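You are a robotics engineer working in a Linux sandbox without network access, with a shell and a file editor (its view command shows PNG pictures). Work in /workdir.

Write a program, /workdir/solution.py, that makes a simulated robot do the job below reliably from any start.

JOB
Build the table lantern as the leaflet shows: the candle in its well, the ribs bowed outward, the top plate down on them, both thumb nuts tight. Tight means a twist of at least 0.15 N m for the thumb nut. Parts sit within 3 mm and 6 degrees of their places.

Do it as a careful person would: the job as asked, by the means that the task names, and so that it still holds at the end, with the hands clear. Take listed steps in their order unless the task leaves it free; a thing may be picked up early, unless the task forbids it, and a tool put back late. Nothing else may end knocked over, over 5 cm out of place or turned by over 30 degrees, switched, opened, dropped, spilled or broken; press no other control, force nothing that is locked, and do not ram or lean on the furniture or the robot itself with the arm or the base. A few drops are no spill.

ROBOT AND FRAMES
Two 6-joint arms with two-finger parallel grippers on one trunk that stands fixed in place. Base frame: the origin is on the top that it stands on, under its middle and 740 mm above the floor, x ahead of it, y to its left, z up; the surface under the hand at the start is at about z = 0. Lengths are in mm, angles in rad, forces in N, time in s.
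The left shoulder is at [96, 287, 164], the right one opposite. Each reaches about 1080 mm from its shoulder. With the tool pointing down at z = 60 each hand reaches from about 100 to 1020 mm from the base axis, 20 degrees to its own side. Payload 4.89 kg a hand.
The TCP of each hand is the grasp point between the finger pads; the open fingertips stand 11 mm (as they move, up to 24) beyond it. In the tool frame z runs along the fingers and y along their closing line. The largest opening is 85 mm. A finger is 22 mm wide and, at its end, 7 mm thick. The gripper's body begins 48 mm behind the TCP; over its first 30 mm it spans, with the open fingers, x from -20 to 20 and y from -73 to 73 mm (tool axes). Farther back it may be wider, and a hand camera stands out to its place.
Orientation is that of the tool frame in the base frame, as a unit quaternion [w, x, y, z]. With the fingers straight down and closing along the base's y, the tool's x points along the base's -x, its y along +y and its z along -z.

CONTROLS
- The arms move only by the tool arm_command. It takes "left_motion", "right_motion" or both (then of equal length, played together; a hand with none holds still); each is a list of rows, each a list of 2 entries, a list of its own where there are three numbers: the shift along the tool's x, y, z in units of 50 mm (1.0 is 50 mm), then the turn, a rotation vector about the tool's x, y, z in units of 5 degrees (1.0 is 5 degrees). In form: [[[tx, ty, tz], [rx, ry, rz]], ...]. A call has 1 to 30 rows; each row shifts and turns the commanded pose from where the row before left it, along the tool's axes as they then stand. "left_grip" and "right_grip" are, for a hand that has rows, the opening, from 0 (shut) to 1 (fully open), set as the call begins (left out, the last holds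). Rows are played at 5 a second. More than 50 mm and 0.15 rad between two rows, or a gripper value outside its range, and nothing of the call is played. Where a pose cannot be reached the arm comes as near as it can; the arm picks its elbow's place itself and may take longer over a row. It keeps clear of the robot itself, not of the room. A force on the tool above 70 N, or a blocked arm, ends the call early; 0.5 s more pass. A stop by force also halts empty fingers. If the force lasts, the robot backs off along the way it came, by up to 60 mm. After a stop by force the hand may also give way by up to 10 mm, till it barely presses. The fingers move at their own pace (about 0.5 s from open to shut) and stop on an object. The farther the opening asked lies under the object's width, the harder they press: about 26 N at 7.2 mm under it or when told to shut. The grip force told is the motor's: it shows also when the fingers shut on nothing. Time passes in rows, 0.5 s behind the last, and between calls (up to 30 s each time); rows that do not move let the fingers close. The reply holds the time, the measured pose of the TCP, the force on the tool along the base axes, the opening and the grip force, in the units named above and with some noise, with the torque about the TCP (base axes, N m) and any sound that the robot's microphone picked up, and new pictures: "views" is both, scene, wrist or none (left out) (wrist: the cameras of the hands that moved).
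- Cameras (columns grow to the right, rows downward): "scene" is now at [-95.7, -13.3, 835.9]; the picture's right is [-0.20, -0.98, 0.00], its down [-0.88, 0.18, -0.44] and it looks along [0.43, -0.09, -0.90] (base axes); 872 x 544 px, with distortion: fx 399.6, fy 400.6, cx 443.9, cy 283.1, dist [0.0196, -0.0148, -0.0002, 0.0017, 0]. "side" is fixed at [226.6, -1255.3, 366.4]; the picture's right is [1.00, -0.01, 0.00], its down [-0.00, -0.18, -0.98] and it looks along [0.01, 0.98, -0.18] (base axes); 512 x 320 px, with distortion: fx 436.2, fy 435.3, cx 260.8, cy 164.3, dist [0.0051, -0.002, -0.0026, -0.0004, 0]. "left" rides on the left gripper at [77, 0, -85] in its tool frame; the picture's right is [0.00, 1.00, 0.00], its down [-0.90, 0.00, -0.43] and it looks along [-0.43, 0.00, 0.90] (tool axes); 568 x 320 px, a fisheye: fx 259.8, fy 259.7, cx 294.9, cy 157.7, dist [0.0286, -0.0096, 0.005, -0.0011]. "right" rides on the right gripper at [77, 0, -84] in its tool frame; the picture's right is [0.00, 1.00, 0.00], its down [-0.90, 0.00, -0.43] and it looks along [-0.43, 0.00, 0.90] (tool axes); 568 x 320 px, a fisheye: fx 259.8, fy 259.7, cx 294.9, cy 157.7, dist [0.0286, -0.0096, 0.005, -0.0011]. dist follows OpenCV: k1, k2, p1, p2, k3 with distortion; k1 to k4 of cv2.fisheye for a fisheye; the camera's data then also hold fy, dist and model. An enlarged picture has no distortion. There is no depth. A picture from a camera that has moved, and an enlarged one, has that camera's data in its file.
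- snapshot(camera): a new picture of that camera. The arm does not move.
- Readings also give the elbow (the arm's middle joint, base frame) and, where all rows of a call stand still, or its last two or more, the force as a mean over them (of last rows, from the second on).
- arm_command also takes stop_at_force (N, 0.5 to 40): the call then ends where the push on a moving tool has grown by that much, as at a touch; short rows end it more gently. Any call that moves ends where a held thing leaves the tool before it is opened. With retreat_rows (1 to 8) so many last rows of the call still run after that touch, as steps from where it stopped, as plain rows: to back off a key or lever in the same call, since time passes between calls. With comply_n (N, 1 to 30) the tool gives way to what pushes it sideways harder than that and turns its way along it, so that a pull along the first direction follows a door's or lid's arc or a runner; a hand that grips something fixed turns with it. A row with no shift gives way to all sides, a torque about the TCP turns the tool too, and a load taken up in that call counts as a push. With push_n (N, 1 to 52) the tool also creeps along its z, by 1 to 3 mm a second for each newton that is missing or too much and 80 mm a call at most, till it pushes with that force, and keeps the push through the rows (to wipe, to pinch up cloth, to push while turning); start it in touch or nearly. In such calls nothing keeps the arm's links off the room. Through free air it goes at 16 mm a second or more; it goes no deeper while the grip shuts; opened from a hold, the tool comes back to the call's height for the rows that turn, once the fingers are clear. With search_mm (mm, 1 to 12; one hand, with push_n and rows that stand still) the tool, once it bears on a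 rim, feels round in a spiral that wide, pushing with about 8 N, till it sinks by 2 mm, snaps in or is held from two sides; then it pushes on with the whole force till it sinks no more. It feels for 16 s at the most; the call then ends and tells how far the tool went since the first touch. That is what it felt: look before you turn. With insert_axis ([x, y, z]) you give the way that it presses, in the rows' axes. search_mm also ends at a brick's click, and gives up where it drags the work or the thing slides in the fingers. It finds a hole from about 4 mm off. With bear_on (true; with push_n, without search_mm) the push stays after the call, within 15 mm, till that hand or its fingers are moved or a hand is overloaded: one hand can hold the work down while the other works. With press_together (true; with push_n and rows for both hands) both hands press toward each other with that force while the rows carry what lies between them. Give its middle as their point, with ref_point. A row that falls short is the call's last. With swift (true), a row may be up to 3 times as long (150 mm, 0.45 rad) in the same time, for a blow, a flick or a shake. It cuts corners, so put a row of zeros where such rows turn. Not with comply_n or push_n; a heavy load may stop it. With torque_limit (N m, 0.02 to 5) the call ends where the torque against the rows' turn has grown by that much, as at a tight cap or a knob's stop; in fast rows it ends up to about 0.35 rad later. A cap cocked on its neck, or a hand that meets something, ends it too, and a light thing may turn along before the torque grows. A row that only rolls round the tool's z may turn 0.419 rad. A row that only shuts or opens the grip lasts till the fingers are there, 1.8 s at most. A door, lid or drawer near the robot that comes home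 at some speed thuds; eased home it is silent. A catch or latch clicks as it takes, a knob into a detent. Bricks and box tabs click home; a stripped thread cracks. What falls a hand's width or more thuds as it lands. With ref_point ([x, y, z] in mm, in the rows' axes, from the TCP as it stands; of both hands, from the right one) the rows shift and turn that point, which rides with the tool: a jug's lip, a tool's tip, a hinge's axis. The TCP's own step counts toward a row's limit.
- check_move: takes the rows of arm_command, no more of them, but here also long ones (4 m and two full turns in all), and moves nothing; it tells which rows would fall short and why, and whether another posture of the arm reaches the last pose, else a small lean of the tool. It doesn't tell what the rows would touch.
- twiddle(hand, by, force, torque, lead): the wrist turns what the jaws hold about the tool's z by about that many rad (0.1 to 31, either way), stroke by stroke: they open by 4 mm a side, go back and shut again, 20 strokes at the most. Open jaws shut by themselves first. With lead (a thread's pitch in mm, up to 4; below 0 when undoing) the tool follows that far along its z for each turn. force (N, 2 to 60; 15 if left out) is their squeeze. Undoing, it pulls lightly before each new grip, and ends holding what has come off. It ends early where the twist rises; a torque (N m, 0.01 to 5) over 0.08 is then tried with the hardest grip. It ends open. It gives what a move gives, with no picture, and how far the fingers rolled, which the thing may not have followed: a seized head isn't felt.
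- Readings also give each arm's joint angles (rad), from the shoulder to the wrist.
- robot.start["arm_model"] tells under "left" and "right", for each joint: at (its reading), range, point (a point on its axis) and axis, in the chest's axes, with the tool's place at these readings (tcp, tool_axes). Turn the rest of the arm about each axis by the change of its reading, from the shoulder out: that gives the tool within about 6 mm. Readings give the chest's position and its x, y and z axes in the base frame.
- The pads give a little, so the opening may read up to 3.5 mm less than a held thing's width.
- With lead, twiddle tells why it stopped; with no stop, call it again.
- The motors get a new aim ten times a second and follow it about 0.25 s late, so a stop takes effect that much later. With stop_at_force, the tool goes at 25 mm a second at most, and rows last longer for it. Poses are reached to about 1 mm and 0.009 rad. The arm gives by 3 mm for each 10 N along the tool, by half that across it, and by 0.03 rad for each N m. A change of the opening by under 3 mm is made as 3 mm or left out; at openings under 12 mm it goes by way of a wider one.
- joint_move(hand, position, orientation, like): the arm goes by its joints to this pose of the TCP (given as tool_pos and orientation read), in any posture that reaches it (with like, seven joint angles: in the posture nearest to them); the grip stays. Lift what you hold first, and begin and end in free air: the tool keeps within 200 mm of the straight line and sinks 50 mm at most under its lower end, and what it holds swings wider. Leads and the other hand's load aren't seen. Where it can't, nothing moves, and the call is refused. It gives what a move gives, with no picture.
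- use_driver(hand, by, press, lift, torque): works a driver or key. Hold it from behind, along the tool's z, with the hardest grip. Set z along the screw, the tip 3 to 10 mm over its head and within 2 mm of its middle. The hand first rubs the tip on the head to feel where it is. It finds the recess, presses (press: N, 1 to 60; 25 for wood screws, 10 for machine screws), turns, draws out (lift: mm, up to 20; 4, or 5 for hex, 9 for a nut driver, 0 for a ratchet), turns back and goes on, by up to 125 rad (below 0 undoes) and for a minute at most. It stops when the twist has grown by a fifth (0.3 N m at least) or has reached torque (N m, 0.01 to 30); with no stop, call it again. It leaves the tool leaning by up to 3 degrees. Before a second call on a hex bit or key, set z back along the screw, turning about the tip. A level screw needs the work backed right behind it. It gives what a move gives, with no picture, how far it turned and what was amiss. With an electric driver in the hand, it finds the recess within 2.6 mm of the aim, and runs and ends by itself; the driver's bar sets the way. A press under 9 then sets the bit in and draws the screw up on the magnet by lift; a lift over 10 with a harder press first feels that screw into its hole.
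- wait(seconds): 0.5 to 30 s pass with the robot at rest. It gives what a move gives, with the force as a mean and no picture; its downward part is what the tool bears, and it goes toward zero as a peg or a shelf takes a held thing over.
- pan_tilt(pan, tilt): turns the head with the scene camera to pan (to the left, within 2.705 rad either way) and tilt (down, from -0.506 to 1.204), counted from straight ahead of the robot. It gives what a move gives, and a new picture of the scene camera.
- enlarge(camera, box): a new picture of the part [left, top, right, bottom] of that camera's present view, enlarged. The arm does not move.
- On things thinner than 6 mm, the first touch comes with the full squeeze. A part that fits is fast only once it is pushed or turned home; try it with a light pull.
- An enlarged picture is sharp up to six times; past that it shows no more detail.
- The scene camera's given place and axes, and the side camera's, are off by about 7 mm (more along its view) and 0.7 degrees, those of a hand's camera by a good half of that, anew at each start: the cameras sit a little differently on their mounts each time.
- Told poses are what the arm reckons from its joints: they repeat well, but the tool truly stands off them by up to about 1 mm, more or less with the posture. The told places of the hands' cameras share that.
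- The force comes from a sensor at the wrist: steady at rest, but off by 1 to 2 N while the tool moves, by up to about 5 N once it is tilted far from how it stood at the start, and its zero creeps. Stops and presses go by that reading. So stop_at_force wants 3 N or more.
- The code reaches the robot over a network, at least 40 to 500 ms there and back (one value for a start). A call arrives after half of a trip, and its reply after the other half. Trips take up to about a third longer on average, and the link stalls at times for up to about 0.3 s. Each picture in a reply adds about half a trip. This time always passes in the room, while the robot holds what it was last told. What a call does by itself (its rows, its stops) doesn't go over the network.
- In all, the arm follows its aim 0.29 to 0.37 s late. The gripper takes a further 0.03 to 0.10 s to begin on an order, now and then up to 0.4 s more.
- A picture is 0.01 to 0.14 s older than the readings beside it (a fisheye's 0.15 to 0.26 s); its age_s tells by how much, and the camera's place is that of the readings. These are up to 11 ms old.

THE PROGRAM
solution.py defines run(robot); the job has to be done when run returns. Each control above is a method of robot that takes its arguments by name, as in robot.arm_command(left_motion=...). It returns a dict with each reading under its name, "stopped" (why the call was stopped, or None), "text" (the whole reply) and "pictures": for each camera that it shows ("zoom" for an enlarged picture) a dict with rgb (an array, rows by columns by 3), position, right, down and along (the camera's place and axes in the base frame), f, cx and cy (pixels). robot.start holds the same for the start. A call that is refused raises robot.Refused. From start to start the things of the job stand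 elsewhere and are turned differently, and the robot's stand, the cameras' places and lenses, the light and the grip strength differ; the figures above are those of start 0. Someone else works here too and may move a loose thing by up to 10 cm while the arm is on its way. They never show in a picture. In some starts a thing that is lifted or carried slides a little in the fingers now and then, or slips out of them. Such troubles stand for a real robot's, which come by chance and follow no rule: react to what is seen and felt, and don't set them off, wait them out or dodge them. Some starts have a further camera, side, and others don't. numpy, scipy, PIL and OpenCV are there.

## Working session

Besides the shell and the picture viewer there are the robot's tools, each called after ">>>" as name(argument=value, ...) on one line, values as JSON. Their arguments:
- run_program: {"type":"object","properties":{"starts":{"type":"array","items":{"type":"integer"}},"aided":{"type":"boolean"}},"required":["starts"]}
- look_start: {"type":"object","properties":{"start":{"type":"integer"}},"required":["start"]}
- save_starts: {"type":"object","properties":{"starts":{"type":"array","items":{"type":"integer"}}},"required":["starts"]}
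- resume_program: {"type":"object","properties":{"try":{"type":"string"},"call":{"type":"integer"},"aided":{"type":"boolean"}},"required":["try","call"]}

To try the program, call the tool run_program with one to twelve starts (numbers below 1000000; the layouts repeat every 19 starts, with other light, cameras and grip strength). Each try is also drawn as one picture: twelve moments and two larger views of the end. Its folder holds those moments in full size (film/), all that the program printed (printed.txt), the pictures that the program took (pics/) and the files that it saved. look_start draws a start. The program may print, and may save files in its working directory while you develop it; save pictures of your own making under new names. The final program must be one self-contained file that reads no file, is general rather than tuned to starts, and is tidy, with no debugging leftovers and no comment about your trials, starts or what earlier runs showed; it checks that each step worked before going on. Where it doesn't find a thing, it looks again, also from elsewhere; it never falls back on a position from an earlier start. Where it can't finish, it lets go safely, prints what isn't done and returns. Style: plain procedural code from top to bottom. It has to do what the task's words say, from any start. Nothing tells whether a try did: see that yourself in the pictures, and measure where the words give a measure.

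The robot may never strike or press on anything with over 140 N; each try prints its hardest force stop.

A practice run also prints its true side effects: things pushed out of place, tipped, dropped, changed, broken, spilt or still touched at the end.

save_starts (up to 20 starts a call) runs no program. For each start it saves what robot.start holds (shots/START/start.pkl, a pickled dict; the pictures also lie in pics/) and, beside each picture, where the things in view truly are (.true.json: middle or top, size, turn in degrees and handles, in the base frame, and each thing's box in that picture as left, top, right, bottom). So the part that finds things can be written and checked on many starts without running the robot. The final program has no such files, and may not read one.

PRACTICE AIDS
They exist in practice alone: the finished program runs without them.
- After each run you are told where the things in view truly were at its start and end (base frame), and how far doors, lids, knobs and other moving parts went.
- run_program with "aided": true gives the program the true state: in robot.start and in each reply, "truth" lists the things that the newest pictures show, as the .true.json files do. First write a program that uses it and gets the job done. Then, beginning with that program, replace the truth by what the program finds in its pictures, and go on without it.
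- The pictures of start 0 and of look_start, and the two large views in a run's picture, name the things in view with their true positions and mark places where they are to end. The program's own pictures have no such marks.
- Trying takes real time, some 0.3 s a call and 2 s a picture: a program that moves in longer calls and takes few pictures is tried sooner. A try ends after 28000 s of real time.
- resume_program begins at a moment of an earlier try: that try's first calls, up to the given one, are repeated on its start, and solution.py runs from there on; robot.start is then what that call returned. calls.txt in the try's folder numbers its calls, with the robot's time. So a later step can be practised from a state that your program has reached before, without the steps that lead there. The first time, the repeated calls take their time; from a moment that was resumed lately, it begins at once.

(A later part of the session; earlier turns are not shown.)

>>> run_program(starts=[202,203,204,205,206,207,208,209], aided=true)

```text
start 202: the program ran to its end; ended at 987 s after 513 calls; force stops 0; side effects: none; picture: runs/070_start202/film.png
truly, at the start (base frame, mm): lantern base middle [362.0, 39.0, 78.0], turned 77.0 degrees; electric candle middle [402.0, 328.0, 35.0], turned -179.0 degrees; lantern rib middle [320.0, 176.0, 75.0], turned 90.0 degrees; lantern rib middle [365.0, 176.0, 75.0], turned 90.0 degrees; lantern rib middle [410.0, 176.0, 75.0], turned 90.0 degrees; lantern rib middle [320.0, -177.0, 75.0], turned -90.0 degrees; lantern rib middle [365.0, -177.0, 75.0], turned -90.0 degrees; lantern rib middle [410.0, -177.0, 75.0], turned -90.0 degrees; top plate middle [423.0, -343.0, 24.0], turned -175.0 degrees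; thumb nut middle [371.0, 268.0, 8.0], turned -74.0 degrees; thumb nut middle [124.0, 280.0, 8.0], turned 96.0 degrees; leaflet middle [609.0, 71.0, 133.0], turned -95.0 degrees; axle cap middle [390.0, -520.0, 9.0], turned -90.0 degrees
truly, at the end (base frame, mm): lantern base middle [367.0, 42.0, 78.0], turned 75.0 degrees; electric candle middle [367.0, 42.0, 41.0], turned 150.0 degrees; lantern rib middle [315.0, 57.0, 75.0], turned 165.0 degrees; lantern rib middle [354.0, 95.0, 75.0], turned 104.0 degrees; lantern rib middle [329.0, 4.0, 75.0], turned -135.0 degrees; lantern rib middle [420.0, 28.0, 75.0], turned -15.0 degrees; lantern rib middle [381.0, -11.0, 75.0], turned -76.0 degrees; lantern rib middle [406.0, 80.0, 75.0], turned 45.0 degrees; top plate middle [367.0, 42.0, 162.0], turned -106.0 degrees; thumb nut middle [382.0, 94.0, 151.0], turned -116.0 degrees; thumb nut middle [353.0, -10.0, 151.0], turned 141.0 degrees; leaflet middle [609.0, 71.0, 133.0], turned -95.0 degrees
no room to take the nut 2
The lantern is built.

start 203: the program ran to its end; ended at 1081 s after 533 calls; force stops 0; side effects: none; picture: runs/070_start203/film.png
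truly, at the start (base frame, mm): lantern base middle [354.0, -83.0, 78.0], turned 119.0 degrees; electric candle middle [383.0, 262.0, 35.0], turned -64.0 degrees; lantern rib middle [270.0, 127.0, 75.0], turned 90.0 degrees; lantern rib middle [315.0, 127.0, 75.0], turned 90.0 degrees; lantern rib middle [360.0, 127.0, 75.0], turned 90.0 degrees; lantern rib middle [270.0, -227.0, 75.0], turned -90.0 degrees; lantern rib middle [315.0, -227.0, 75.0], turned -90.0 degrees; lantern rib middle [360.0, -227.0, 75.0], turned -90.0 degrees; top plate middle [290.0, -418.0, 24.0], turned -25.0 degrees; thumb nut middle [192.0, 227.0, 8.0], turned 146.0 degrees; thumb nut middle [335.0, 58.0, 8.0], turned -155.0 degrees; leaflet middle [579.0, -50.0, 133.0], turned -90.0 degrees; axle cap middle [340.0, -570.0, 9.0], turned -90.0 degrees
truly, at the end (base frame, mm): lantern base middle [363.0, -89.0, 78.0], turned 113.0 degrees; electric candle middle [364.0, -89.0, 41.0], turned -116.0 degrees; lantern rib middle [320.0, -56.0, 75.0], turned 143.0 degrees; lantern rib middle [357.0, -143.0, 75.0], turned -97.0 degrees; lantern rib middle [413.0, -67.0, 75.0], turned 23.0 degrees; lantern rib middle [313.0, -110.0, 75.0], turned -157.0 degrees; lantern rib middle [407.0, -122.0, 75.0], turned -37.0 degrees; lantern rib middle [370.0, -35.0, 75.0], turned 83.0 degrees; top plate middle [363.0, -89.0, 162.0], turned -67.0 degrees; thumb nut middle [342.0, -39.0, 151.0], turned 20.0 degrees; thumb nut middle [384.0, -138.0, 151.0], turned -129.0 degrees; leaflet middle [579.0, -50.0, 133.0], turned -90.0 degrees
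The lantern is built.

start 204: the program ran to its end; ended at 1160 s after 525 calls; force stops 0; side effects: none; picture: runs/070_start204/film.png
truly, at the start (base frame, mm): lantern base middle [211.0, 127.0, 78.0], turned 54.0 degrees; electric candle middle [87.0, 276.0, 35.0], turned -87.0 degrees; lantern rib middle [220.0, 327.0, 75.0], turned 90.0 degrees; lantern rib middle [265.0, 327.0, 75.0], turned 90.0 degrees; lantern rib middle [310.0, 327.0, 75.0], turned 90.0 degrees; lantern rib middle [220.0, -27.0, 75.0], turned -90.0 degrees; lantern rib middle [265.0, -27.0, 75.0], turned -90.0 degrees; lantern rib middle [310.0, -27.0, 75.0], turned -90.0 degrees; top plate middle [230.0, -170.0, 24.0], turned -96.0 degrees; thumb nut middle [151.0, 337.0, 8.0], turned 15.0 degrees; thumb nut middle [361.0, 351.0, 8.0], turned -116.0 degrees; axle cap middle [290.0, -370.0, 9.0], turned -90.0 degrees; green gear middle [305.0, -455.0, 10.0], turned 180.0 degrees; leaflet middle [529.0, 150.0, 133.0], turned -90.0 degrees; axle cap middle [230.0, -375.0, 9.0], turned -90.0 degrees; leaflet middle [529.0, -650.0, 133.0], turned -90.0 degrees
truly, at the end (base frame, mm): lantern base middle [214.0, 123.0, 78.0], turned 50.0 degrees; electric candle middle [214.0, 123.0, 41.0], turned -137.0 degrees; lantern rib middle [223.0, 177.0, 75.0], turned 80.0 degrees; lantern rib middle [256.0, 88.0, 75.0], turned -40.0 degrees; lantern rib middle [163.0, 104.0, 75.0], turned -159.0 degrees; lantern rib middle [265.0, 142.0, 75.0], turned 20.0 degrees; lantern rib middle [205.0, 69.0, 75.0], turned -100.0 degrees; lantern rib middle [172.0, 158.0, 75.0], turned 140.0 degrees; top plate middle [214.0, 123.0, 162.0], turned -130.0 degrees; thumb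 nut middle [180.0, 81.0, 151.0], turned 126.0 degrees; thumb nut middle [249.0, 164.0, 151.0], turned -178.0 degrees; leaflet middle [529.0, 150.0, 133.0], turned -90.0 degrees
The lantern is built.

start 205: the program ran to its end; ended at 860 s after 476 calls; force stops 0; side effects: none; picture: runs/070_start205/film.png
truly, at the start (base frame, mm): lantern base middle [288.0, 65.0, 78.0], turned -80.0 degrees; electric candle middle [326.0, 463.0, 35.0], turned -47.0 degrees; lantern rib middle [320.0, 277.0, 75.0], turned 90.0 degrees; lantern rib middle [365.0, 277.0, 75.0], turned 90.0 degrees; lantern rib middle [410.0, 277.0, 75.0], turned 90.0 degrees; lantern rib middle [320.0, -77.0, 75.0], turned -90.0 degrees; lantern rib middle [365.0, -77.0, 75.0], turned -90.0 degrees; lantern rib middle [410.0, -77.0, 75.0], turned -90.0 degrees; top plate middle [299.0, -206.0, 24.0], turned 99.0 degrees; thumb nut middle [216.0, 239.0, 8.0], turned 119.0 degrees; thumb nut middle [398.0, 333.0, 8.0], turned -10.0 degrees; leaflet middle [620.0, 45.0, 133.0], turned -91.0 degrees; axle cap middle [390.0, -420.0, 9.0], turned -90.0 degrees; green gear middle [405.0, -505.0, 10.0], turned 180.0 degrees; axle cap middle [330.0, -425.0, 9.0], turned -90.0 degrees
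truly, at the end (base frame, mm): lantern base middle [287.0, 71.0, 78.0], turned -81.0 degrees; electric candle middle [287.0, 71.0, 41.0], turned -121.0 degrees; lantern rib middle [341.0, 80.0, 75.0], turned 9.0 degrees; lantern rib middle [321.0, 29.0, 75.0], turned -51.0 degrees; lantern rib middle [306.0, 122.0, 75.0], turned 69.0 degrees; lantern rib middle [268.0, 20.0, 75.0], turned -111.0 degrees; lantern rib middle [233.0, 63.0, 75.0], turned -171.0 degrees; lantern rib middle [253.0, 114.0, 75.0], turned 129.0 degrees; top plate middle [287.0, 71.0, 162.0], turned 99.0 degrees; thumb nut middle [279.0, 125.0, 151.0], turned 114.0 degrees; thumb nut middle [295.0, 18.0, 151.0], turned -139.0 degrees; leaflet middle [620.0, 45.0, 133.0], turned -91.0 degrees
The lantern is built.

start 206: the program ran to its end; ended at 957 s after 480 calls; force stops 0; side effects: none; picture: runs/070_start206/film.png
truly, at the start (base frame, mm): lantern base middle [345.0, 123.0, 78.0], turned 119.0 degrees; electric candle middle [154.0, 214.0, 35.0], turned 117.0 degrees; lantern rib middle [270.0, 327.0, 75.0], turned 90.0 degrees; lantern rib middle [315.0, 327.0, 75.0], turned 90.0 degrees; lantern rib middle [360.0, 327.0, 75.0], turned 90.0 degrees; lantern rib middle [270.0, -27.0, 75.0], turned -90.0 degrees; lantern rib middle [315.0, -27.0, 75.0], turned -90.0 degrees; lantern rib middle [360.0, -27.0, 75.0], turned -90.0 degrees; top plate middle [337.0, -241.0, 24.0], turned 71.0 degrees; thumb nut middle [310.0, 399.0, 8.0], turned 136.0 degrees; thumb nut middle [364.0, 382.0, 8.0], turned -104.0 degrees; axle cap middle [340.0, -370.0, 9.0], turned -90.0 degrees; green gear middle [355.0, -455.0, 10.0], turned 180.0 degrees; axle cap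 middle [280.0, -375.0, 9.0], turned -90.0 degrees; blue gear middle [265.0, -460.0, 10.0], turned 110.0 degrees; leaflet middle [581.0, 161.0, 133.0], turned -91.0 degrees
truly, at the end (base frame, mm): lantern base middle [349.0, 127.0, 78.0], turned 116.0 degrees; electric candle middle [350.0, 126.0, 41.0], turned 129.0 degrees; lantern rib middle [395.0, 96.0, 75.0], turned -34.0 degrees; lantern rib middle [353.0, 181.0, 75.0], turned 86.0 degrees; lantern rib middle [399.0, 151.0, 75.0], turned 26.0 degrees; lantern rib middle [301.0, 103.0, 75.0], turned -154.0 degrees; lantern rib middle [304.0, 157.0, 75.0], turned 147.0 degrees; lantern rib middle [346.0, 72.0, 75.0], turned -94.0 degrees; top plate middle [350.0, 127.0, 162.0], turned 116.0 degrees; thumb nut middle [326.0, 175.0, 151.0], turned 83.0 degrees; thumb nut middle [373.0, 78.0, 151.0], turned -88.0 degrees; leaflet middle [581.0, 161.0, 133.0], turned -91.0 degrees
The lantern is built.

start 207: the program ran to its end; ended at 1157 s after 573 calls; force stops 0; side effects: none; picture: runs/070_start207/film.png
truly, at the start (base frame, mm): lantern base middle [207.0, 102.0, 78.0], turned -168.0 degrees; electric candle middle [276.0, 358.0, 35.0], turned 29.0 degrees; lantern rib middle [220.0, 226.0, 75.0], turned 90.0 degrees; lantern rib middle [265.0, 226.0, 75.0], turned 90.0 degrees; lantern rib middle [310.0, 226.0, 75.0], turned 90.0 degrees; lantern rib middle [220.0, -127.0, 75.0], turned -90.0 degrees; lantern rib middle [265.0, -127.0, 75.0], turned -90.0 degrees; lantern rib middle [310.0, -127.0, 75.0], turned -90.0 degrees; top plate middle [274.0, -270.0, 24.0], turned 96.0 degrees; thumb nut middle [67.0, 126.0, 8.0], turned -50.0 degrees; thumb nut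 middle [274.0, 432.0, 8.0], turned -92.0 degrees; leaflet middle [513.0, 69.0, 133.0], turned -88.0 degrees
truly, at the end (base frame, mm): lantern base middle [212.0, 101.0, 78.0], turned -171.0 degrees; electric candle middle [211.0, 101.0, 41.0], turned 23.0 degrees; lantern rib middle [203.0, 155.0, 75.0], turned 99.0 degrees; lantern rib middle [254.0, 135.0, 75.0], turned 39.0 degrees; lantern rib middle [161.0, 120.0, 75.0], turned 159.0 degrees; lantern rib middle [169.0, 66.0, 75.0], turned -141.0 degrees; lantern rib middle [263.0, 81.0, 75.0], turned -22.0 degrees; lantern rib middle [220.0, 47.0, 75.0], turned -81.0 degrees; top plate middle [211.0, 101.0, 162.0], turned -171.0 degrees; thumb nut middle [265.0, 109.0, 151.0], turned 15.0 degrees; thumb nut middle [158.0, 92.0, 151.0], turned -174.0 degrees; leaflet middle [513.0, 69.0, 133.0], turned -88.0 degrees
the nut 2 is not in the fingers
The lantern is built.

start 208: the program ran to its end; ended at 959 s after 533 calls; force stops 0; side effects: none; picture: runs/070_start208/film.png
truly, at the start (base frame, mm): lantern base middle [251.0, -22.0, 78.0], turned -131.0 degrees; electric candle middle [105.0, 166.0, 35.0], turned -116.0 degrees; lantern rib middle [270.0, 176.0, 75.0], turned 90.0 degrees; lantern rib middle [315.0, 176.0, 75.0], turned 90.0 degrees; lantern rib middle [360.0, 176.0, 75.0], turned 90.0 degrees; lantern rib middle [270.0, -177.0, 75.0], turned -90.0 degrees; lantern rib middle [315.0, -177.0, 75.0], turned -90.0 degrees; lantern rib middle [360.0, -177.0, 75.0], turned -90.0 degrees; top plate middle [249.0, -379.0, 24.0], turned -23.0 degrees; thumb nut middle [313.0, 249.0, 8.0], turned 160.0 degrees; thumb nut middle [533.0, 270.0, 8.0], turned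 39.0 degrees; leaflet middle [542.0, -4.0, 133.0], turned -89.0 degrees; axle cap middle [340.0, -520.0, 9.0], turned -90.0 degrees
truly, at the end (base frame, mm): lantern base middle [259.0, -20.0, 78.0], turned -132.0 degrees; electric candle middle [258.0, -20.0, 41.0], turned -128.0 degrees; lantern rib middle [270.0, 33.0, 75.0], turned 79.0 degrees; lantern rib middle [207.0, -37.0, 75.0], turned -162.0 degrees; lantern rib middle [300.0, -56.0, 75.0], turned -42.0 degrees; lantern rib middle [248.0, -73.0, 75.0], turned -102.0 degrees; lantern rib middle [311.0, -3.0, 75.0], turned 18.0 degrees; lantern rib middle [218.0, 16.0, 75.0], turned 138.0 degrees; top plate middle [259.0, -20.0, 162.0], turned -131.0 degrees; thumb nut middle [295.0, 20.0, 151.0], turned 93.0 degrees; thumb nut middle [224.0, -60.0, 151.0], turned -45.0 degrees; leaflet middle [542.0, -4.0, 133.0], turned -89.0 degrees
no room to take the nut 1
The lantern is built.

start 209: the program ran to its end; ended at 962 s after 489 calls; force stops 0; side effects: none; picture: runs/070_start209/film.png
truly, at the start (base frame, mm): lantern base middle [242.0, 20.0, 78.0], turned -153.0 degrees; electric candle middle [393.0, 296.0, 35.0], turned 33.0 degrees; lantern rib middle [270.0, 226.0, 75.0], turned 90.0 degrees; lantern rib middle [315.0, 226.0, 75.0], turned 90.0 degrees; lantern rib middle [360.0, 226.0, 75.0], turned 90.0 degrees; lantern rib middle [270.0, -127.0, 75.0], turned -90.0 degrees; lantern rib middle [315.0, -127.0, 75.0], turned -90.0 degrees; lantern rib middle [360.0, -127.0, 75.0], turned -90.0 degrees; top plate middle [242.0, -310.0, 24.0], turned 177.0 degrees; thumb nut middle [170.0, 161.0, 8.0], turned -126.0 degrees; thumb nut middle [184.0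, 228.0, 8.0], turned -90.0 degrees; leaflet middle [543.0, -7.0, 133.0], turned -87.0 degrees
truly, at the end (base frame, mm): lantern base middle [246.0, 21.0, 78.0], turned -157.0 degrees; electric candle middle [246.0, 21.0, 41.0], turned -18.0 degrees; lantern rib middle [224.0, 71.0, 75.0], turned 113.0 degrees; lantern rib middle [192.0, 27.0, 75.0], turned 173.0 degrees; lantern rib middle [279.0, 65.0, 75.0], turned 54.0 degrees; lantern rib middle [213.0, -23.0, 75.0], turned -126.0 degrees; lantern rib middle [268.0, -29.0, 75.0], turned -66.0 degrees; lantern rib middle [300.0, 15.0, 75.0], turned -6.0 degrees; top plate middle [246.0, 21.0, 162.0], turned -156.0 degrees; thumb nut middle [296.0, 42.0, 151.0], turned -123.0 degrees; thumb nut middle [197.0, -1.0, 151.0], turned -135.0 degrees; leaflet middle [543.0, -7.0, 133.0], turned -87.0 degrees
the left arm has no free way
the left arm has no free way
The lantern is built.
```

```bash
cd /workdir; grep -h "TROUBLE\|SLID" runs/070*/log.txt | tr -s ' ' | cut -c1-150; echo; grep -h " play " runs/070*/log.txt | sed "s/.*'stop_at_force': \([0-9]*\)}.* w [0-9.-]* *\(stopped\)\?.*/\1 \2/" | sort | uniq -c; grep -h "end; real" runs/070*/log.txt; grep -h twiddle runs/070*/log.txt | tr -s ' ' | cut -c1-330 | head -5
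```

```text
 279 483 TROUBLE no room to take the nut 2
 162 356 load#49 rib 0.96 (first 0.63) (170.2 98.5 73.0|-155.4 t1.2) [ 1.58 -0.14 -2.52] [-0.06 -1.13 0.16] SLID
 187 402 load#59 rib 0.94 (first 0.65) (258.4 105.5 72.6|-35.5 t1.2) [ 1.6 -0.08 -2.75] [-0.03 -1.12 0.25] SLID
 55 100 load#16 candle 0.80 (first 0.12) (290.6 74.5 57.7|-80.0 t0.7) [-0.08 -0.09 -5.25] [-0.48 0.26 0.03] SLID
 237 370 load#86 top 0.90 (first 0.18) (286.0 73.4 195.0|100.0 t0.2) [-0.05 -0.04 -7. ] [0.14 0.1 0.02] SLID
 317 564 TROUBLE the nut 2 is not in the fingers
 314 513 TROUBLE no room to take the nut 1
 445 847 TROUBLE the left arm has no free way
 452 864 TROUBLE the left arm has no free way

      1    1    3 play left {'stop_at_force': 20, 'left_grip': 1.0} (543.9 136.1 379.7|180.0 t0.1) short [-0.3 -0.3 -0.3] F [0.0, 0.3, -0.8] w 85.0 
      1    1    3 play left {'stop_at_force': 20, 'left_grip': 1.0} (545.5 383.9 379.8|-179.9 t0.0) short [-0.3 -0.2 -0.2] F [0.0, 0.1, -0.2] w 85.3 
      1    1    4 play left {'stop_at_force': 20, 'left_grip': 1.0} (298.3 368.7 380.0|179.9 t0.1) short [ 0.2 -0.2  0. ] F [1.0, 0.0, -0.3] w 85.2 
      1    1    4 play left {'stop_at_force': 20, 'left_grip': 1.0} (516.3 218.4 380.3|180.0 t0.0) short [-0.5  0.3  0.3] F [0.0, 0.6, -0.2] w 85.2 
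      1    1    5 play left {'stop_at_force': 20, 'left_grip': 1.0} (454.5 501.5 379.9|179.9 t0.0) short [-0.2 -0.3 -0.1] F [0.4, -0.3, -1.1] w 85.1 
      1    1    5 play left {'stop_at_force': 20, 'left_grip': 1.0} (616.1 285.9 379.5|180.0 t0.0) short [-0.8  0.1 -0.5] F [0.5, 0.2, -0.2] w 85.3 
      1    1    6 play left {'stop_at_force': 20, 'left_grip': 1.0} (369.3 421.8 379.8|180.0 t0.1) short [-0.4  0.  -0.2] F [0.1, -0.3, -0.3] w 85.1 
      1    1    6 play left {'stop_at_force': 20, 'left_grip': 1.0} (636.0 322.4 379.6|180.0 t0.2) short [-0.4  0.1 -0.4] F [-0.3, -0.5, -0.8] w 85.3 
      1    2    6 play right {'stop_at_force': 20, 'right_grip': 1.0} (619.0 -429.2 380.6|180.0 t0.0) short [-0.5 -0.1  0.6] F [0.4, 0.4, -0.1] w 85.0 
      1    2    8 play right {'stop_at_force': 20, 'right_grip': 1.0} (631.6 -321.7 379.7|180.0 t0.0) short [-0.3  0.2 -0.3] F [-0.4, 0.1, -0.1] w 85.2 
      1    2    8 play right {'stop_at_force': 20, 'right_grip': 1.0} (653.0 -281.6 380.2|180.0 t0.0) short [-0.6  0.4  0.2] F [0.7, 0.6, -0.7] w 85.3 
      1    2   10 play right {'stop_at_force': 20, 'right_grip': 1.0} (473.3 -25.3 379.9|180.0 t0.2) short [-0.4 -0.1 -0.1] F [-0.4, 0.2, -0.4] w 85.1 
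      1    2   10 play right {'stop_at_force': 20, 'right_grip': 1.0} (512.7 -282.3 380.0|179.9 t0.0) short [-0.7 -0.1  0. ] F [0.3, 0.3, -0.9] w 85.1 
      1    2   10 play right {'stop_at_force': 20, 'right_grip': 1.0} (513.0 -282.1 380.0|-179.9 t0.2) short [-0.3  0.3  0. ] F [0.1, 0.2, -0.2] w 85.2 
      1    2   10 play right {'stop_at_force': 20, 'right_grip': 1.0} (631.5 -271.0 379.5|180.0 t0.1) short [ 0.4  0.1 -0.5] F [0.4, 0.1, -0.4] w 85.3 
      1    2   11 play right {'stop_at_force': 20, 'right_grip': 1.0} (579.1 -177.5 379.8|-179.9 t0.1) short [-0.4  0.1 -0.2] F [-0.2, -0.2, -0.2] w 85.3 
    251 10 
    143 15 
     22 5 stopped
     82 6 stopped
 513  987 end; real 1507 cpu 148 MB 216
 533 1081 end; real 1853 cpu 93 MB 199
 525 1160 end; real 1692 cpu 93 MB 203
 476  860 end; real 1304 cpu 66 MB 217
 480  957 end; real 1470 cpu 81 MB 214
 573 1157 end; real 1743 cpu 131 MB 201
 533  959 end; real 1541 cpu 112 MB 199
 489  961 end; real 1519 cpu 93 MB 202
 483 905 twiddle {'hand': 'left', 'by': 1.5, 'lead': 0.8, 'torque': 0.24, 'force': 60} [380.8, 92.9, 173.7] roll 2.396 F [0.2, -0.4, -0.3] [-0.8, 2.5, 28.9] T 0.02 0.0 fingers rolled: 0.0|strokes: 2|stopped: the twist at the wrist rose to the torque asked for
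 502 954 twiddle {'hand': 'left', 'by': 1.5, 'lead': 0.8, 'torque': 0.24, 'force': 60} [351.7, -10.9, 173.9] roll 0.813 F [0.4, -0.2, -0.6] [0.9, 2.0, 28.9] T 0.03 0.0 fingers rolled: 0.14|strokes: 2|stopped: the twist at the wrist rose to the torque asked for
 481 916 twiddle {'hand': 'left', 'by': 1.5, 'lead': 0.8, 'torque': 0.24, 'force': 60} [384.3, -138.1, 174.0] roll 0.4 F [0.0, 0.6, 0.3] [2.2, -2.1, 23.8] T 0.0 0.1 fingers rolled: 1.501|strokes: 4
 489 959 twiddle {'hand': 'left', 'by': 1.5, 'lead': 0.8, 'torque': 0.24, 'force': 60} [384.2, -138.1, 174.0] roll 1.004 F [0.2, 0.7, 0.5] [2.0, -2.2, 24.0] T 0.0 0.0 fingers rolled: 1.501|strokes: 3
 500 994 twiddle {'hand': 'left', 'by': 1.5, 'lead': 0.8, 'torque': 0.24, 'force': 60} [384.1, -138.2, 173.4] roll 1.909 F [-0.1, 0.8, 0.2] [1.8, -2.1, 24.0] T 0.0 0.1 fingers rolled: 0.576|strokes: 2|stopped: the twist at the wrist rose to the torque asked for
```

```bash
cd /workdir && grep -n -B6 -A22 "TROUBLE" runs/070_start209/log.txt | tr -s ' ' | cut -c1-170 | head -70
```

```text
348- 431 804 fit#176 nut 0.85 (196.4 -1.0 144.0|-42.3 t0.0) [-0.04 -0.16 0.46] [ 0.01 -0. 0.58]
349- 431 804 fit#177 nut 0.85 (196.4 -1.0 144.0|-42.1 t0.0) [-0.06 -0.16 0.47] [-0. 0.01 -9.24]
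350- 431 804 fit#178 nut 0.82 (196.4 -0.9 143.7|-23.8 t0.0) [-0.17 -0.01 0.16] [ 0.01 -0.01 -0.87]
351- 432 808 play left {'stop_at_force': 15} (195.3 -1.5 172.3|-87.2 t0.3) short [-1.1 -0.5 -0.71] F [0.5, -0.7, 0.3] w 38.7 
352- 436 812 twiddle {'hand': 'left', 'by': 1.5, 'lead': 0.8, 'torque': 0.24, 'force': 60} [196.5, -0.3, 173.6] roll 2.519 F [0.2, 0.0, -0.2] [-4.4, -1.5, 32.1] T 0.0 0.2
353- 440 833 tighten 0 nut 2
354: 445 847 TROUBLE the left arm has no free way
355- 445 847 recover 
356- 448 856 tighten 0 nut 2
357: 452 864 TROUBLE the left arm has no free way
358- 452 864 recover 
359- 455 873 tighten 1 nut 2
360- 463 903 fit#179 top 0.81 (246.2 20.8 137.8|23.7 t0.1) [ 0.4 -0.29 0.18] [-0.03 0.07 -0.22]
361- 465 908 play left {'stop_at_force': 5} (179.7 64.0 41.0|-22.2 t54.3) short [ 0.08 0.32 10.13] F [4.4, -4.3, 2.6] w 0.0 stopped in row 8 (left hand): the force on the
362- 466 911 twist_tight right nut 2 (295.1 42.8 172.8|1.4 t0.0)
363- 467 911 fit#180 nut 0.84 (295.7 41.8 144.0|25.4 t0.0) [-0.21 -0.62 -0.02] [-0.01 0.01 3.6 ]
364- 467 911 fit#181 nut 0.84 (295.7 41.8 144.0|25.9 t0.0) [-0.33 -0.58 -0.03] [-0.02 0.01 -5.94]
365- 467 911 fit#182 nut 0.85 (295.8 41.9 144.0|55.2 t0.0) [-0.38 -0.52 0.05] [ 0. 0.01 13.34]
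366- 468 915 play right {'stop_at_force': 15} (295.7 41.0 172.5|10.1 t0.3) short [-0.05 -0.85 -0.55] F [-0.1, -0.4, 0.4] w 39.3 
367- 471 918 twiddle {'hand': 'right', 'by': 1.5, 'lead': 0.8, 'torque': 0.24, 'force': 60} [295.6, 42.2, 173.1] roll -1.99 F [5.4, -1.2, 30.0] [0.3, -0.4, -0.2] T 0.01 0
368- 489 961 end; real 1519 cpu 93 MB 202
```

```bash
cd /workdir && cat src/p*.py > solution.py && python3 -m py_compile solution.py && cp solution.py tmp/solution_071.py && rm -rf src_071 && cp -r src src_071 && wc solution.py && grep -n "open(\|truth\|pickle\|import " solution.py; python3 -m pyflakes solution.py 2>&1 | head
```

```text
 1932 12938 98948 solution.py
9:import cv2
10:import numpy as np
11:from scipy import ndimage
12:from scipy.spatial import cKDTree
13:from scipy.spatial.distance import cdist
14:from scipy.spatial.transform import Rotation
python3.13: No module named pyflakes
```

>>> run_program(starts=[1012,1013,1014,1015,1016,1017,1018,1019,1020,1021,1022,1023])

```text
start 1012: the program ran to its end; ended at 1078 s after 497 calls; force stops 0; side effects: none; picture: runs/071_start1012/film.png
truly, at the start (base frame, mm): lantern base middle [343.0, 22.0, 78.0], turned 152.0 degrees; electric candle middle [390.0, 298.0, 35.0], turned 110.0 degrees; lantern rib middle [270.0, 226.0, 75.0], turned 90.0 degrees; lantern rib middle [315.0, 226.0, 75.0], turned 90.0 degrees; lantern rib middle [360.0, 226.0, 75.0], turned 90.0 degrees; lantern rib middle [270.0, -127.0, 75.0], turned -90.0 degrees; lantern rib middle [315.0, -127.0, 75.0], turned -90.0 degrees; lantern rib middle [360.0, -127.0, 75.0], turned -90.0 degrees; top plate middle [374.0, -328.0, 24.0], turned -134.0 degrees; thumb nut middle [319.0, 170.0, 8.0], turned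 -82.0 degrees; thumb nut middle [347.0, 438.0, 8.0], turned -5.0 degrees; leaflet middle [579.0, 50.0, 133.0], turned -90.0 degrees
truly, at the end (base frame, mm): lantern base middle [345.0, 18.0, 78.0], turned 151.0 degrees; electric candle middle [345.0, 19.0, 41.0], turned 96.0 degrees; lantern rib middle [318.0, -30.0, 75.0], turned -119.0 degrees; lantern rib middle [317.0, 65.0, 75.0], turned 121.0 degrees; lantern rib middle [400.0, 18.0, 75.0], turned 0.0 degrees; lantern rib middle [373.0, -29.0, 75.0], turned -59.0 degrees; lantern rib middle [372.0, 65.0, 75.0], turned 61.0 degrees; lantern rib middle [290.0, 17.0, 75.0], turned -179.0 degrees; top plate middle [345.0, 17.0, 162.0], turned -29.0 degrees; thumb nut middle [392.0, -9.0, 151.0], turned -136.0 degrees; thumb nut middle [298.0, 44.0, 151.0], turned 174.0 degrees; leaflet middle [579.0, 50.0, 133.0], turned -90.0 degrees
The lantern is built.

start 1013: the program ran to its end; ended at 1488 s after 675 calls; force stops 0; side effects: none; picture: runs/071_start1013/film.png
truly, at the start (base frame, mm): lantern base middle [312.0, 120.0, 78.0], turned 97.0 degrees; electric candle middle [260.0, 454.0, 35.0], turned -115.0 degrees; lantern rib middle [220.0, 327.0, 75.0], turned 90.0 degrees; lantern rib middle [265.0, 327.0, 75.0], turned 90.0 degrees; lantern rib middle [310.0, 327.0, 75.0], turned 90.0 degrees; lantern rib middle [220.0, -27.0, 75.0], turned -90.0 degrees; lantern rib middle [265.0, -27.0, 75.0], turned -90.0 degrees; lantern rib middle [310.0, -27.0, 75.0], turned -90.0 degrees; top plate middle [265.0, -173.0, 24.0], turned 103.0 degrees; thumb nut middle [331.0, 246.0, 8.0], turned -46.0 degrees; thumb nut middle [404.0, 446.0, 8.0], turned -11.0 degrees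; axle cap middle [290.0, -370.0, 9.0], turned -90.0 degrees; green gear middle [305.0, -455.0, 10.0], turned 180.0 degrees; axle cap middle [230.0, -375.0, 9.0], turned -90.0 degrees; leaflet middle [529.0, -650.0, 133.0], turned -90.0 degrees; leaflet middle [513.0, 103.0, 133.0], turned -92.0 degrees
truly, at the end (base frame, mm): lantern base middle [315.0, 123.0, 78.0], turned 96.0 degrees; electric candle middle [315.0, 123.0, 41.0], turned -159.0 degrees; lantern rib middle [338.0, 173.0, 75.0], turned 66.0 degrees; lantern rib middle [347.0, 79.0, 75.0], turned -54.0 degrees; lantern rib middle [370.0, 129.0, 75.0], turned 6.0 degrees; lantern rib middle [261.0, 118.0, 75.0], turned -174.0 degrees; lantern rib middle [293.0, 74.0, 75.0], turned -114.0 degrees; lantern rib middle [283.0, 168.0, 75.0], turned 126.0 degrees; top plate middle [316.0, 124.0, 162.0], turned 96.0 degrees; thumb nut middle [321.0, 70.0, 151.0], turned -94.0 degrees; thumb nut middle [310.0, 177.0, 151.0], turned -153.0 degrees; leaflet middle [513.0, 103.0, 133.0], turned -92.0 degrees
the rib 4 has slipped out of the fingers
the rib 4 has slipped out of the fingers
the hands cannot meet to pass the rib 4
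the hands cannot meet to pass the rib 4
the hands cannot meet to pass the rib 4
the rib 4 is not in the fingers
The lantern is built.

start 1014: the program ran to its end; ended at 859 s after 479 calls; force stops 0; side effects: none; picture: runs/071_start1014/film.png
truly, at the start (base frame, mm): lantern base middle [272.0, 78.0, 78.0], turned -34.0 degrees; electric candle middle [563.0, 390.0, 35.0], turned -177.0 degrees; lantern rib middle [320.0, 226.0, 75.0], turned 90.0 degrees; lantern rib middle [365.0, 226.0, 75.0], turned 90.0 degrees; lantern rib middle [410.0, 226.0, 75.0], turned 90.0 degrees; lantern rib middle [320.0, -127.0, 75.0], turned -90.0 degrees; lantern rib middle [365.0, -127.0, 75.0], turned -90.0 degrees; lantern rib middle [410.0, -127.0, 75.0], turned -90.0 degrees; top plate middle [464.0, -337.0, 24.0], turned -52.0 degrees; thumb nut middle [358.0, 322.0, 8.0], turned 111.0 degrees; thumb nut middle [420.0, 328.0, 8.0], turned 50.0 degrees; leaflet middle [605.0, 56.0, 133.0], turned -87.0 degrees
truly, at the end (base frame, mm): lantern base middle [272.0, 80.0, 78.0], turned -35.0 degrees; electric candle middle [273.0, 80.0, 41.0], turned 162.0 degrees; lantern rib middle [304.0, 125.0, 75.0], turned 55.0 degrees; lantern rib middle [249.0, 129.0, 75.0], turned 115.0 degrees; lantern rib middle [327.0, 75.0, 75.0], turned -5.0 degrees; lantern rib middle [295.0, 31.0, 75.0], turned -65.0 degrees; lantern rib middle [241.0, 35.0, 75.0], turned -125.0 degrees; lantern rib middle [218.0, 85.0, 75.0], turned 175.0 degrees; top plate middle [272.0, 80.0, 162.0], turned -35.0 degrees; thumb nut middle [228.0, 111.0, 151.0], turned 86.0 degrees; thumb nut middle [316.0, 49.0, 151.0], turned 15.0 degrees; leaflet middle [605.0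, 56.0, 133.0], turned -87.0 degrees
The lantern is built.

start 1015: the program ran to its end; ended at 889 s after 459 calls; force stops 0; side effects: none; picture: runs/071_start1015/film.png
truly, at the start (base frame, mm): lantern base middle [302.0, -25.0, 78.0], turned 148.0 degrees; electric candle middle [359.0, 257.0, 35.0], turned 26.0 degrees; lantern rib middle [320.0, 176.0, 75.0], turned 90.0 degrees; lantern rib middle [365.0, 176.0, 75.0], turned 90.0 degrees; lantern rib middle [410.0, 176.0, 75.0], turned 90.0 degrees; lantern rib middle [320.0, -177.0, 75.0], turned -90.0 degrees; lantern rib middle [365.0, -177.0, 75.0], turned -90.0 degrees; lantern rib middle [410.0, -177.0, 75.0], turned -90.0 degrees; top plate middle [197.0, -254.0, 24.0], turned -28.0 degrees; thumb nut middle [327.0, 427.0, 8.0], turned -133.0 degrees; thumb nut middle [447.0, 79.0, 8.0], turned 111.0 degrees; leaflet middle [618.0, 3.0, 133.0], turned -90.0 degrees
truly, at the end (base frame, mm): lantern base middle [305.0, -22.0, 78.0], turned 146.0 degrees; electric candle middle [306.0, -22.0, 41.0], turned -22.0 degrees; lantern rib middle [275.0, -67.0, 75.0], turned -124.0 degrees; lantern rib middle [281.0, 27.0, 75.0], turned 115.0 degrees; lantern rib middle [360.0, -26.0, 75.0], turned -4.0 degrees; lantern rib middle [336.0, 23.0, 75.0], turned 56.0 degrees; lantern rib middle [251.0, -18.0, 75.0], turned 176.0 degrees; lantern rib middle [329.0, -71.0, 75.0], turned -64.0 degrees; top plate middle [305.0, -22.0, 162.0], turned -34.0 degrees; thumb nut middle [261.0, 9.0, 151.0], turned 156.0 degrees; thumb nut middle [350.0, -52.0, 151.0], turned 125.0 degrees; leaflet middle [618.0, 3.0, 133.0], turned -90.0 degrees
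The lantern is built.

start 1016: the program ran to its end; ended at 1356 s after 597 calls; force stops 0; side effects: none; picture: runs/071_start1016/film.png
truly, at the start (base frame, mm): lantern base middle [218.0, 33.0, 78.0], turned -132.0 degrees; electric candle middle [383.0, 308.0, 35.0], turned -84.0 degrees; lantern rib middle [220.0, 176.0, 75.0], turned 90.0 degrees; lantern rib middle [265.0, 176.0, 75.0], turned 90.0 degrees; lantern rib middle [310.0, 176.0, 75.0], turned 90.0 degrees; lantern rib middle [220.0, -177.0, 75.0], turned -90.0 degrees; lantern rib middle [265.0, -177.0, 75.0], turned -90.0 degrees; lantern rib middle [310.0, -177.0, 75.0], turned -90.0 degrees; top plate middle [415.0, -368.0, 24.0], turned -145.0 degrees; thumb nut middle [304.0, 306.0, 8.0], turned -115.0 degrees; thumb nut middle [102.0, 194.0, 8.0], turned -179.0 degrees; leaflet middle [482.0, -3.0, 133.0], turned -95.0 degrees
truly, at the end (base frame, mm): lantern base middle [225.0, 36.0, 78.0], turned -133.0 degrees; electric candle middle [225.0, 36.0, 41.0], turned -67.0 degrees; lantern rib middle [172.0, 20.0, 75.0], turned -163.0 degrees; lantern rib middle [237.0, 89.0, 75.0], turned 77.0 degrees; lantern rib middle [185.0, 73.0, 75.0], turned 137.0 degrees; lantern rib middle [277.0, 52.0, 75.0], turned 17.0 degrees; lantern rib middle [265.0, -1.0, 75.0], turned -43.0 degrees; lantern rib middle [212.0, -17.0, 75.0], turned -102.0 degrees; top plate middle [224.0, 36.0, 162.0], turned -132.0 degrees; thumb nut middle [188.0, -4.0, 151.0], turned -149.0 degrees; thumb nut middle [261.0, 76.0, 151.0], turned 113.0 degrees; leaflet middle [482.0, -3.0, 133.0], turned -95.0 degrees
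cannot see how the rib 2 sits in the fingers
cannot see how the rib 2 sits in the fingers
the rib 2 is not in the fingers
the left arm has no free way
the left arm has no free way
the left arm has no free way
The lantern is built.

start 1017: the program ran to its end; ended at 971 s after 501 calls; force stops 0; side effects: none; picture: runs/071_start1017/film.png
truly, at the start (base frame, mm): lantern base middle [312.0, 136.0, 78.0], turned -127.0 degrees; electric candle middle [163.0, 310.0, 35.0], turned -127.0 degrees; lantern rib middle [320.0, 277.0, 75.0], turned 90.0 degrees; lantern rib middle [365.0, 277.0, 75.0], turned 90.0 degrees; lantern rib middle [410.0, 277.0, 75.0], turned 90.0 degrees; lantern rib middle [320.0, -77.0, 75.0], turned -90.0 degrees; lantern rib middle [365.0, -77.0, 75.0], turned -90.0 degrees; lantern rib middle [410.0, -77.0, 75.0], turned -90.0 degrees; top plate middle [492.0, -260.0, 24.0], turned -54.0 degrees; thumb nut middle [450.0, 325.0, 8.0], turned -39.0 degrees; thumb nut middle [476.0, 460.0, 8.0], turned 116.0 degrees; axle cap middle [390.0, -420.0, 9.0], turned -90.0 degrees; green gear middle [405.0, -505.0, 10.0], turned 180.0 degrees; axle cap middle [330.0, -425.0, 9.0], turned -90.0 degrees; leaflet middle [631.0, 116.0, 133.0], turned -89.0 degrees
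truly, at the end (base frame, mm): lantern base middle [307.0, 137.0, 78.0], turned -130.0 degrees; electric candle middle [307.0, 137.0, 41.0], turned -64.0 degrees; lantern rib middle [256.0, 119.0, 75.0], turned -160.0 degrees; lantern rib middle [317.0, 191.0, 75.0], turned 80.0 degrees; lantern rib middle [265.0, 173.0, 75.0], turned 140.0 degrees; lantern rib middle [348.0, 102.0, 75.0], turned -41.0 degrees; lantern rib middle [358.0, 155.0, 75.0], turned 20.0 degrees; lantern rib middle [297.0, 83.0, 75.0], turned -101.0 degrees; top plate middle [307.0, 137.0, 162.0], turned 49.0 degrees; thumb nut middle [342.0, 178.0, 151.0], turned -12.0 degrees; thumb nut middle [272.0, 96.0, 151.0], turned -57.0 degrees; leaflet middle [631.0, 116.0, 133.0], turned -89.0 degrees
The lantern is built.

start 1018: the program ran to its end; ended at 853 s after 497 calls; force stops 0; side effects: none; picture: runs/071_start1018/film.png
truly, at the start (base frame, mm): lantern base middle [267.0, -38.0, 78.0], turned -178.0 degrees; electric candle middle [369.0, 345.0, 35.0], turned -168.0 degrees; lantern rib middle [320.0, 176.0, 75.0], turned 90.0 degrees; lantern rib middle [365.0, 176.0, 75.0], turned 90.0 degrees; lantern rib middle [410.0, 176.0, 75.0], turned 90.0 degrees; lantern rib middle [320.0, -177.0, 75.0], turned -90.0 degrees; lantern rib middle [365.0, -177.0, 75.0], turned -90.0 degrees; lantern rib middle [410.0, -177.0, 75.0], turned -90.0 degrees; top plate middle [419.0, -396.0, 24.0], turned 21.0 degrees; thumb nut middle [224.0, 262.0, 8.0], turned -121.0 degrees; thumb nut middle [473.0, 289.0, 8.0], turned -146.0 degrees; leaflet middle [572.0, 11.0, 133.0], turned -98.0 degrees
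truly, at the end (base frame, mm): lantern base middle [270.0, -33.0, 78.0], turned 179.0 degrees; electric candle middle [270.0, -34.0, 41.0], turned 176.0 degrees; lantern rib middle [271.0, 21.0, 75.0], turned 89.0 degrees; lantern rib middle [223.0, -6.0, 75.0], turned 149.0 degrees; lantern rib middle [318.0, -7.0, 75.0], turned 29.0 degrees; lantern rib middle [269.0, -88.0, 75.0], turned -91.0 degrees; lantern rib middle [317.0, -61.0, 75.0], turned -31.0 degrees; lantern rib middle [222.0, -60.0, 75.0], turned -151.0 degrees; top plate middle [270.0, -34.0, 162.0], turned -1.0 degrees; thumb nut middle [216.0, -32.0, 151.0], turned 172.0 degrees; thumb nut middle [324.0, -34.0, 151.0], turned -111.0 degrees; leaflet middle [572.0, 11.0, 133.0], turned -98.0 degrees
the rib 4 has slipped out of the fingers
The lantern is built.

start 1019: the program ran to its end; ended at 1122 s after 518 calls; force stops 0; side effects: none; picture: runs/071_start1019/film.png
truly, at the start (base frame, mm): lantern base middle [362.0, 39.0, 78.0], turned 77.0 degrees; electric candle middle [402.0, 328.0, 35.0], turned -179.0 degrees; lantern rib middle [320.0, 176.0, 75.0], turned 90.0 degrees; lantern rib middle [365.0, 176.0, 75.0], turned 90.0 degrees; lantern rib middle [410.0, 176.0, 75.0], turned 90.0 degrees; lantern rib middle [320.0, -177.0, 75.0], turned -90.0 degrees; lantern rib middle [365.0, -177.0, 75.0], turned -90.0 degrees; lantern rib middle [410.0, -177.0, 75.0], turned -90.0 degrees; top plate middle [423.0, -343.0, 24.0], turned -175.0 degrees; thumb nut middle [371.0, 268.0, 8.0], turned -74.0 degrees; thumb nut middle [124.0, 280.0, 8.0], turned 96.0 degrees; leaflet middle [609.0, 71.0, 133.0], turned -95.0 degrees; axle cap middle [390.0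, -520.0, 9.0], turned -90.0 degrees
truly, at the end (base frame, mm): lantern base middle [365.0, 38.0, 78.0], turned 77.0 degrees; electric candle middle [366.0, 38.0, 41.0], turned 168.0 degrees; lantern rib middle [312.0, 50.0, 75.0], turned 167.0 degrees; lantern rib middle [349.0, 90.0, 75.0], turned 106.0 degrees; lantern rib middle [327.0, -2.0, 75.0], turned -133.0 degrees; lantern rib middle [418.0, 25.0, 75.0], turned -14.0 degrees; lantern rib middle [403.0, 77.0, 75.0], turned 47.0 degrees; lantern rib middle [380.0, -15.0, 75.0], turned -73.0 degrees; top plate middle [364.0, 38.0, 162.0], turned -104.0 degrees; thumb nut middle [378.0, 90.0, 151.0], turned -177.0 degrees; thumb nut middle [352.0, -15.0, 151.0], turned 99.0 degrees; leaflet middle [609.0, 71.0, 133.0], turned -95.0 degrees
the top is not where it was
no room to take the nut 2
The lantern is built.

start 1020: the program ran to its end; ended at 861 s after 490 calls; force stops 0; side effects: none; picture: runs/071_start1020/film.png
truly, at the start (base frame, mm): lantern base middle [354.0, -83.0, 78.0], turned 119.0 degrees; electric candle middle [383.0, 262.0, 35.0], turned -64.0 degrees; lantern rib middle [270.0, 126.0, 75.0], turned 90.0 degrees; lantern rib middle [315.0, 126.0, 75.0], turned 90.0 degrees; lantern rib middle [360.0, 126.0, 75.0], turned 90.0 degrees; lantern rib middle [270.0, -227.0, 75.0], turned -90.0 degrees; lantern rib middle [315.0, -227.0, 75.0], turned -90.0 degrees; lantern rib middle [360.0, -227.0, 75.0], turned -90.0 degrees; top plate middle [290.0, -418.0, 24.0], turned -25.0 degrees; thumb nut middle [192.0, 227.0, 8.0], turned 146.0 degrees; thumb nut middle [335.0, 58.0, 8.0], turned -155.0 degrees; leaflet middle [579.0, -50.0, 133.0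], turned -90.0 degrees; axle cap middle [340.0, -570.0, 9.0], turned -90.0 degrees; leaflet middle [579.0, -850.0, 133.0], turned -90.0 degrees; green gear middle [355.0, -655.0, 10.0], turned 180.0 degrees
truly, at the end (base frame, mm): lantern base middle [361.0, -87.0, 78.0], turned 113.0 degrees; electric candle middle [361.0, -88.0, 41.0], turned -71.0 degrees; lantern rib middle [411.0, -66.0, 75.0], turned 23.0 degrees; lantern rib middle [367.0, -33.0, 75.0], turned 83.0 degrees; lantern rib middle [404.0, -120.0, 75.0], turned -37.0 degrees; lantern rib middle [317.0, -54.0, 75.0], turned 143.0 degrees; lantern rib middle [354.0, -141.0, 75.0], turned -97.0 degrees; lantern rib middle [310.0, -109.0, 75.0], turned -157.0 degrees; top plate middle [360.0, -87.0, 162.0], turned -67.0 degrees; thumb nut middle [339.0, -37.0, 151.0], turned 19.0 degrees; thumb nut middle [382.0, -137.0, 151.0], turned -136.0 degrees; leaflet middle [579.0, -50.0, 133.0], turned -90.0 degrees
The lantern is built.

start 1021: the program ran to its end; ended at 1067 s after 625 calls; force stops 0; side effects: none; picture: runs/071_start1021/film.png
truly, at the start (base frame, mm): lantern base middle [211.0, 127.0, 78.0], turned 54.0 degrees; electric candle middle [87.0, 276.0, 35.0], turned -87.0 degrees; lantern rib middle [220.0, 327.0, 75.0], turned 90.0 degrees; lantern rib middle [265.0, 327.0, 75.0], turned 90.0 degrees; lantern rib middle [310.0, 327.0, 75.0], turned 90.0 degrees; lantern rib middle [220.0, -27.0, 75.0], turned -90.0 degrees; lantern rib middle [265.0, -27.0, 75.0], turned -90.0 degrees; lantern rib middle [310.0, -27.0, 75.0], turned -90.0 degrees; top plate middle [230.0, -170.0, 24.0], turned -96.0 degrees; thumb nut middle [151.0, 337.0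, 8.0], turned 15.0 degrees; thumb nut middle [361.0, 351.0, 8.0], turned -116.0 degrees; axle cap middle [290.0, -370.0, 9.0], turned -90.0 degrees; green gear middle [305.0, -455.0, 10.0], turned 180.0 degrees; axle cap middle [230.0, -375.0, 9.0], turned -90.0 degrees; leaflet middle [529.0, 150.0, 133.0], turned -90.0 degrees; leaflet middle [529.0, -650.0, 133.0], turned -90.0 degrees
truly, at the end (base frame, mm): lantern base middle [216.0, 123.0, 78.0], turned 51.0 degrees; electric candle middle [215.0, 123.0, 41.0], turned -146.0 degrees; lantern rib middle [165.0, 104.0, 75.0], turned -159.0 degrees; lantern rib middle [266.0, 143.0, 75.0], turned 21.0 degrees; lantern rib middle [207.0, 69.0, 75.0], turned -99.0 degrees; lantern rib middle [258.0, 89.0, 75.0], turned -39.0 degrees; lantern rib middle [224.0, 177.0, 75.0], turned 81.0 degrees; lantern rib middle [173.0, 157.0, 75.0], turned 141.0 degrees; top plate middle [215.0, 123.0, 162.0], turned -129.0 degrees; thumb nut middle [182.0, 81.0, 151.0], turned -80.0 degrees; thumb nut middle [249.0, 165.0, 151.0], turned 125.0 degrees; leaflet middle [529.0, 150.0, 133.0], turned -90.0 degrees
the nut 1 does not go home
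The lantern is built.

start 1022: the program ran to its end; ended at 833 s after 456 calls; force stops 0; side effects: none; picture: runs/071_start1022/film.png
truly, at the start (base frame, mm): lantern base middle [288.0, 65.0, 78.0], turned -80.0 degrees; electric candle middle [326.0, 463.0, 35.0], turned -47.0 degrees; lantern rib middle [320.0, 277.0, 75.0], turned 90.0 degrees; lantern rib middle [365.0, 277.0, 75.0], turned 90.0 degrees; lantern rib middle [410.0, 277.0, 75.0], turned 90.0 degrees; lantern rib middle [320.0, -77.0, 75.0], turned -90.0 degrees; lantern rib middle [365.0, -77.0, 75.0], turned -90.0 degrees; lantern rib middle [410.0, -77.0, 75.0], turned -90.0 degrees; top plate middle [299.0, -206.0, 24.0], turned 99.0 degrees; thumb nut middle [216.0, 239.0, 8.0], turned 119.0 degrees; thumb nut middle [398.0, 333.0, 8.0], turned -10.0 degrees; leaflet middle [620.0, 45.0, 133.0], turned -91.0 degrees; axle cap middle [390.0, -420.0, 9.0], turned -90.0 degrees; green gear middle [405.0, -505.0, 10.0], turned 180.0 degrees; axle cap middle [330.0, -425.0, 9.0], turned -90.0 degrees
truly, at the end (base frame, mm): lantern base middle [287.0, 67.0, 78.0], turned -82.0 degrees; electric candle middle [287.0, 67.0, 41.0], turned -130.0 degrees; lantern rib middle [320.0, 24.0, 75.0], turned -52.0 degrees; lantern rib middle [341.0, 75.0, 75.0], turned 8.0 degrees; lantern rib middle [308.0, 118.0, 75.0], turned 68.0 degrees; lantern rib middle [267.0, 17.0, 75.0], turned -112.0 degrees; lantern rib middle [233.0, 60.0, 75.0], turned -172.0 degrees; lantern rib middle [254.0, 111.0, 75.0], turned 128.0 degrees; top plate middle [287.0, 67.0, 162.0], turned 98.0 degrees; thumb nut middle [280.0, 121.0, 151.0], turned 176.0 degrees; thumb nut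 middle [294.0, 14.0, 151.0], turned -125.0 degrees; leaflet middle [620.0, 45.0, 133.0], turned -91.0 degrees
The lantern is built.

start 1023: the program ran to its end; ended at 908 s after 480 calls; force stops 0; side effects: none; picture: runs/071_start1023/film.png
truly, at the start (base frame, mm): lantern base middle [345.0, 123.0, 78.0], turned 119.0 degrees; electric candle middle [154.0, 214.0, 35.0], turned 117.0 degrees; lantern rib middle [270.0, 327.0, 75.0], turned 90.0 degrees; lantern rib middle [315.0, 327.0, 75.0], turned 90.0 degrees; lantern rib middle [360.0, 327.0, 75.0], turned 90.0 degrees; lantern rib middle [270.0, -27.0, 75.0], turned -90.0 degrees; lantern rib middle [315.0, -27.0, 75.0], turned -90.0 degrees; lantern rib middle [360.0, -27.0, 75.0], turned -90.0 degrees; top plate middle [337.0, -241.0, 24.0], turned 71.0 degrees; thumb nut middle [310.0, 399.0, 8.0], turned 136.0 degrees; thumb nut middle [364.0, 382.0, 8.0], turned -104.0 degrees; axle cap middle [340.0, -370.0, 9.0], turned -90.0 degrees; green gear middle [355.0, -455.0, 10.0], turned 180.0 degrees; axle cap middle [280.0, -375.0, 9.0], turned -90.0 degrees; leaflet middle [581.0, 161.0, 133.0], turned -91.0 degrees; blue gear middle [265.0, -460.0, 10.0], turned 110.0 degrees
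truly, at the end (base frame, mm): lantern base middle [349.0, 127.0, 78.0], turned 117.0 degrees; electric candle middle [349.0, 127.0, 41.0], turned 130.0 degrees; lantern rib middle [397.0, 152.0, 75.0], turned 27.0 degrees; lantern rib middle [395.0, 97.0, 75.0], turned -33.0 degrees; lantern rib middle [351.0, 181.0, 75.0], turned 87.0 degrees; lantern rib middle [300.0, 102.0, 75.0], turned -153.0 degrees; lantern rib middle [303.0, 156.0, 75.0], turned 147.0 degrees; lantern rib middle [346.0, 72.0, 75.0], turned -93.0 degrees; top plate middle [349.0, 127.0, 162.0], turned 117.0 degrees; thumb nut middle [324.0, 175.0, 151.0], turned 55.0 degrees; thumb nut middle [373.0, 79.0, 151.0], turned -89.0 degrees; leaflet middle [581.0, 161.0, 133.0], turned -91.0 degrees
The lantern is built.
```

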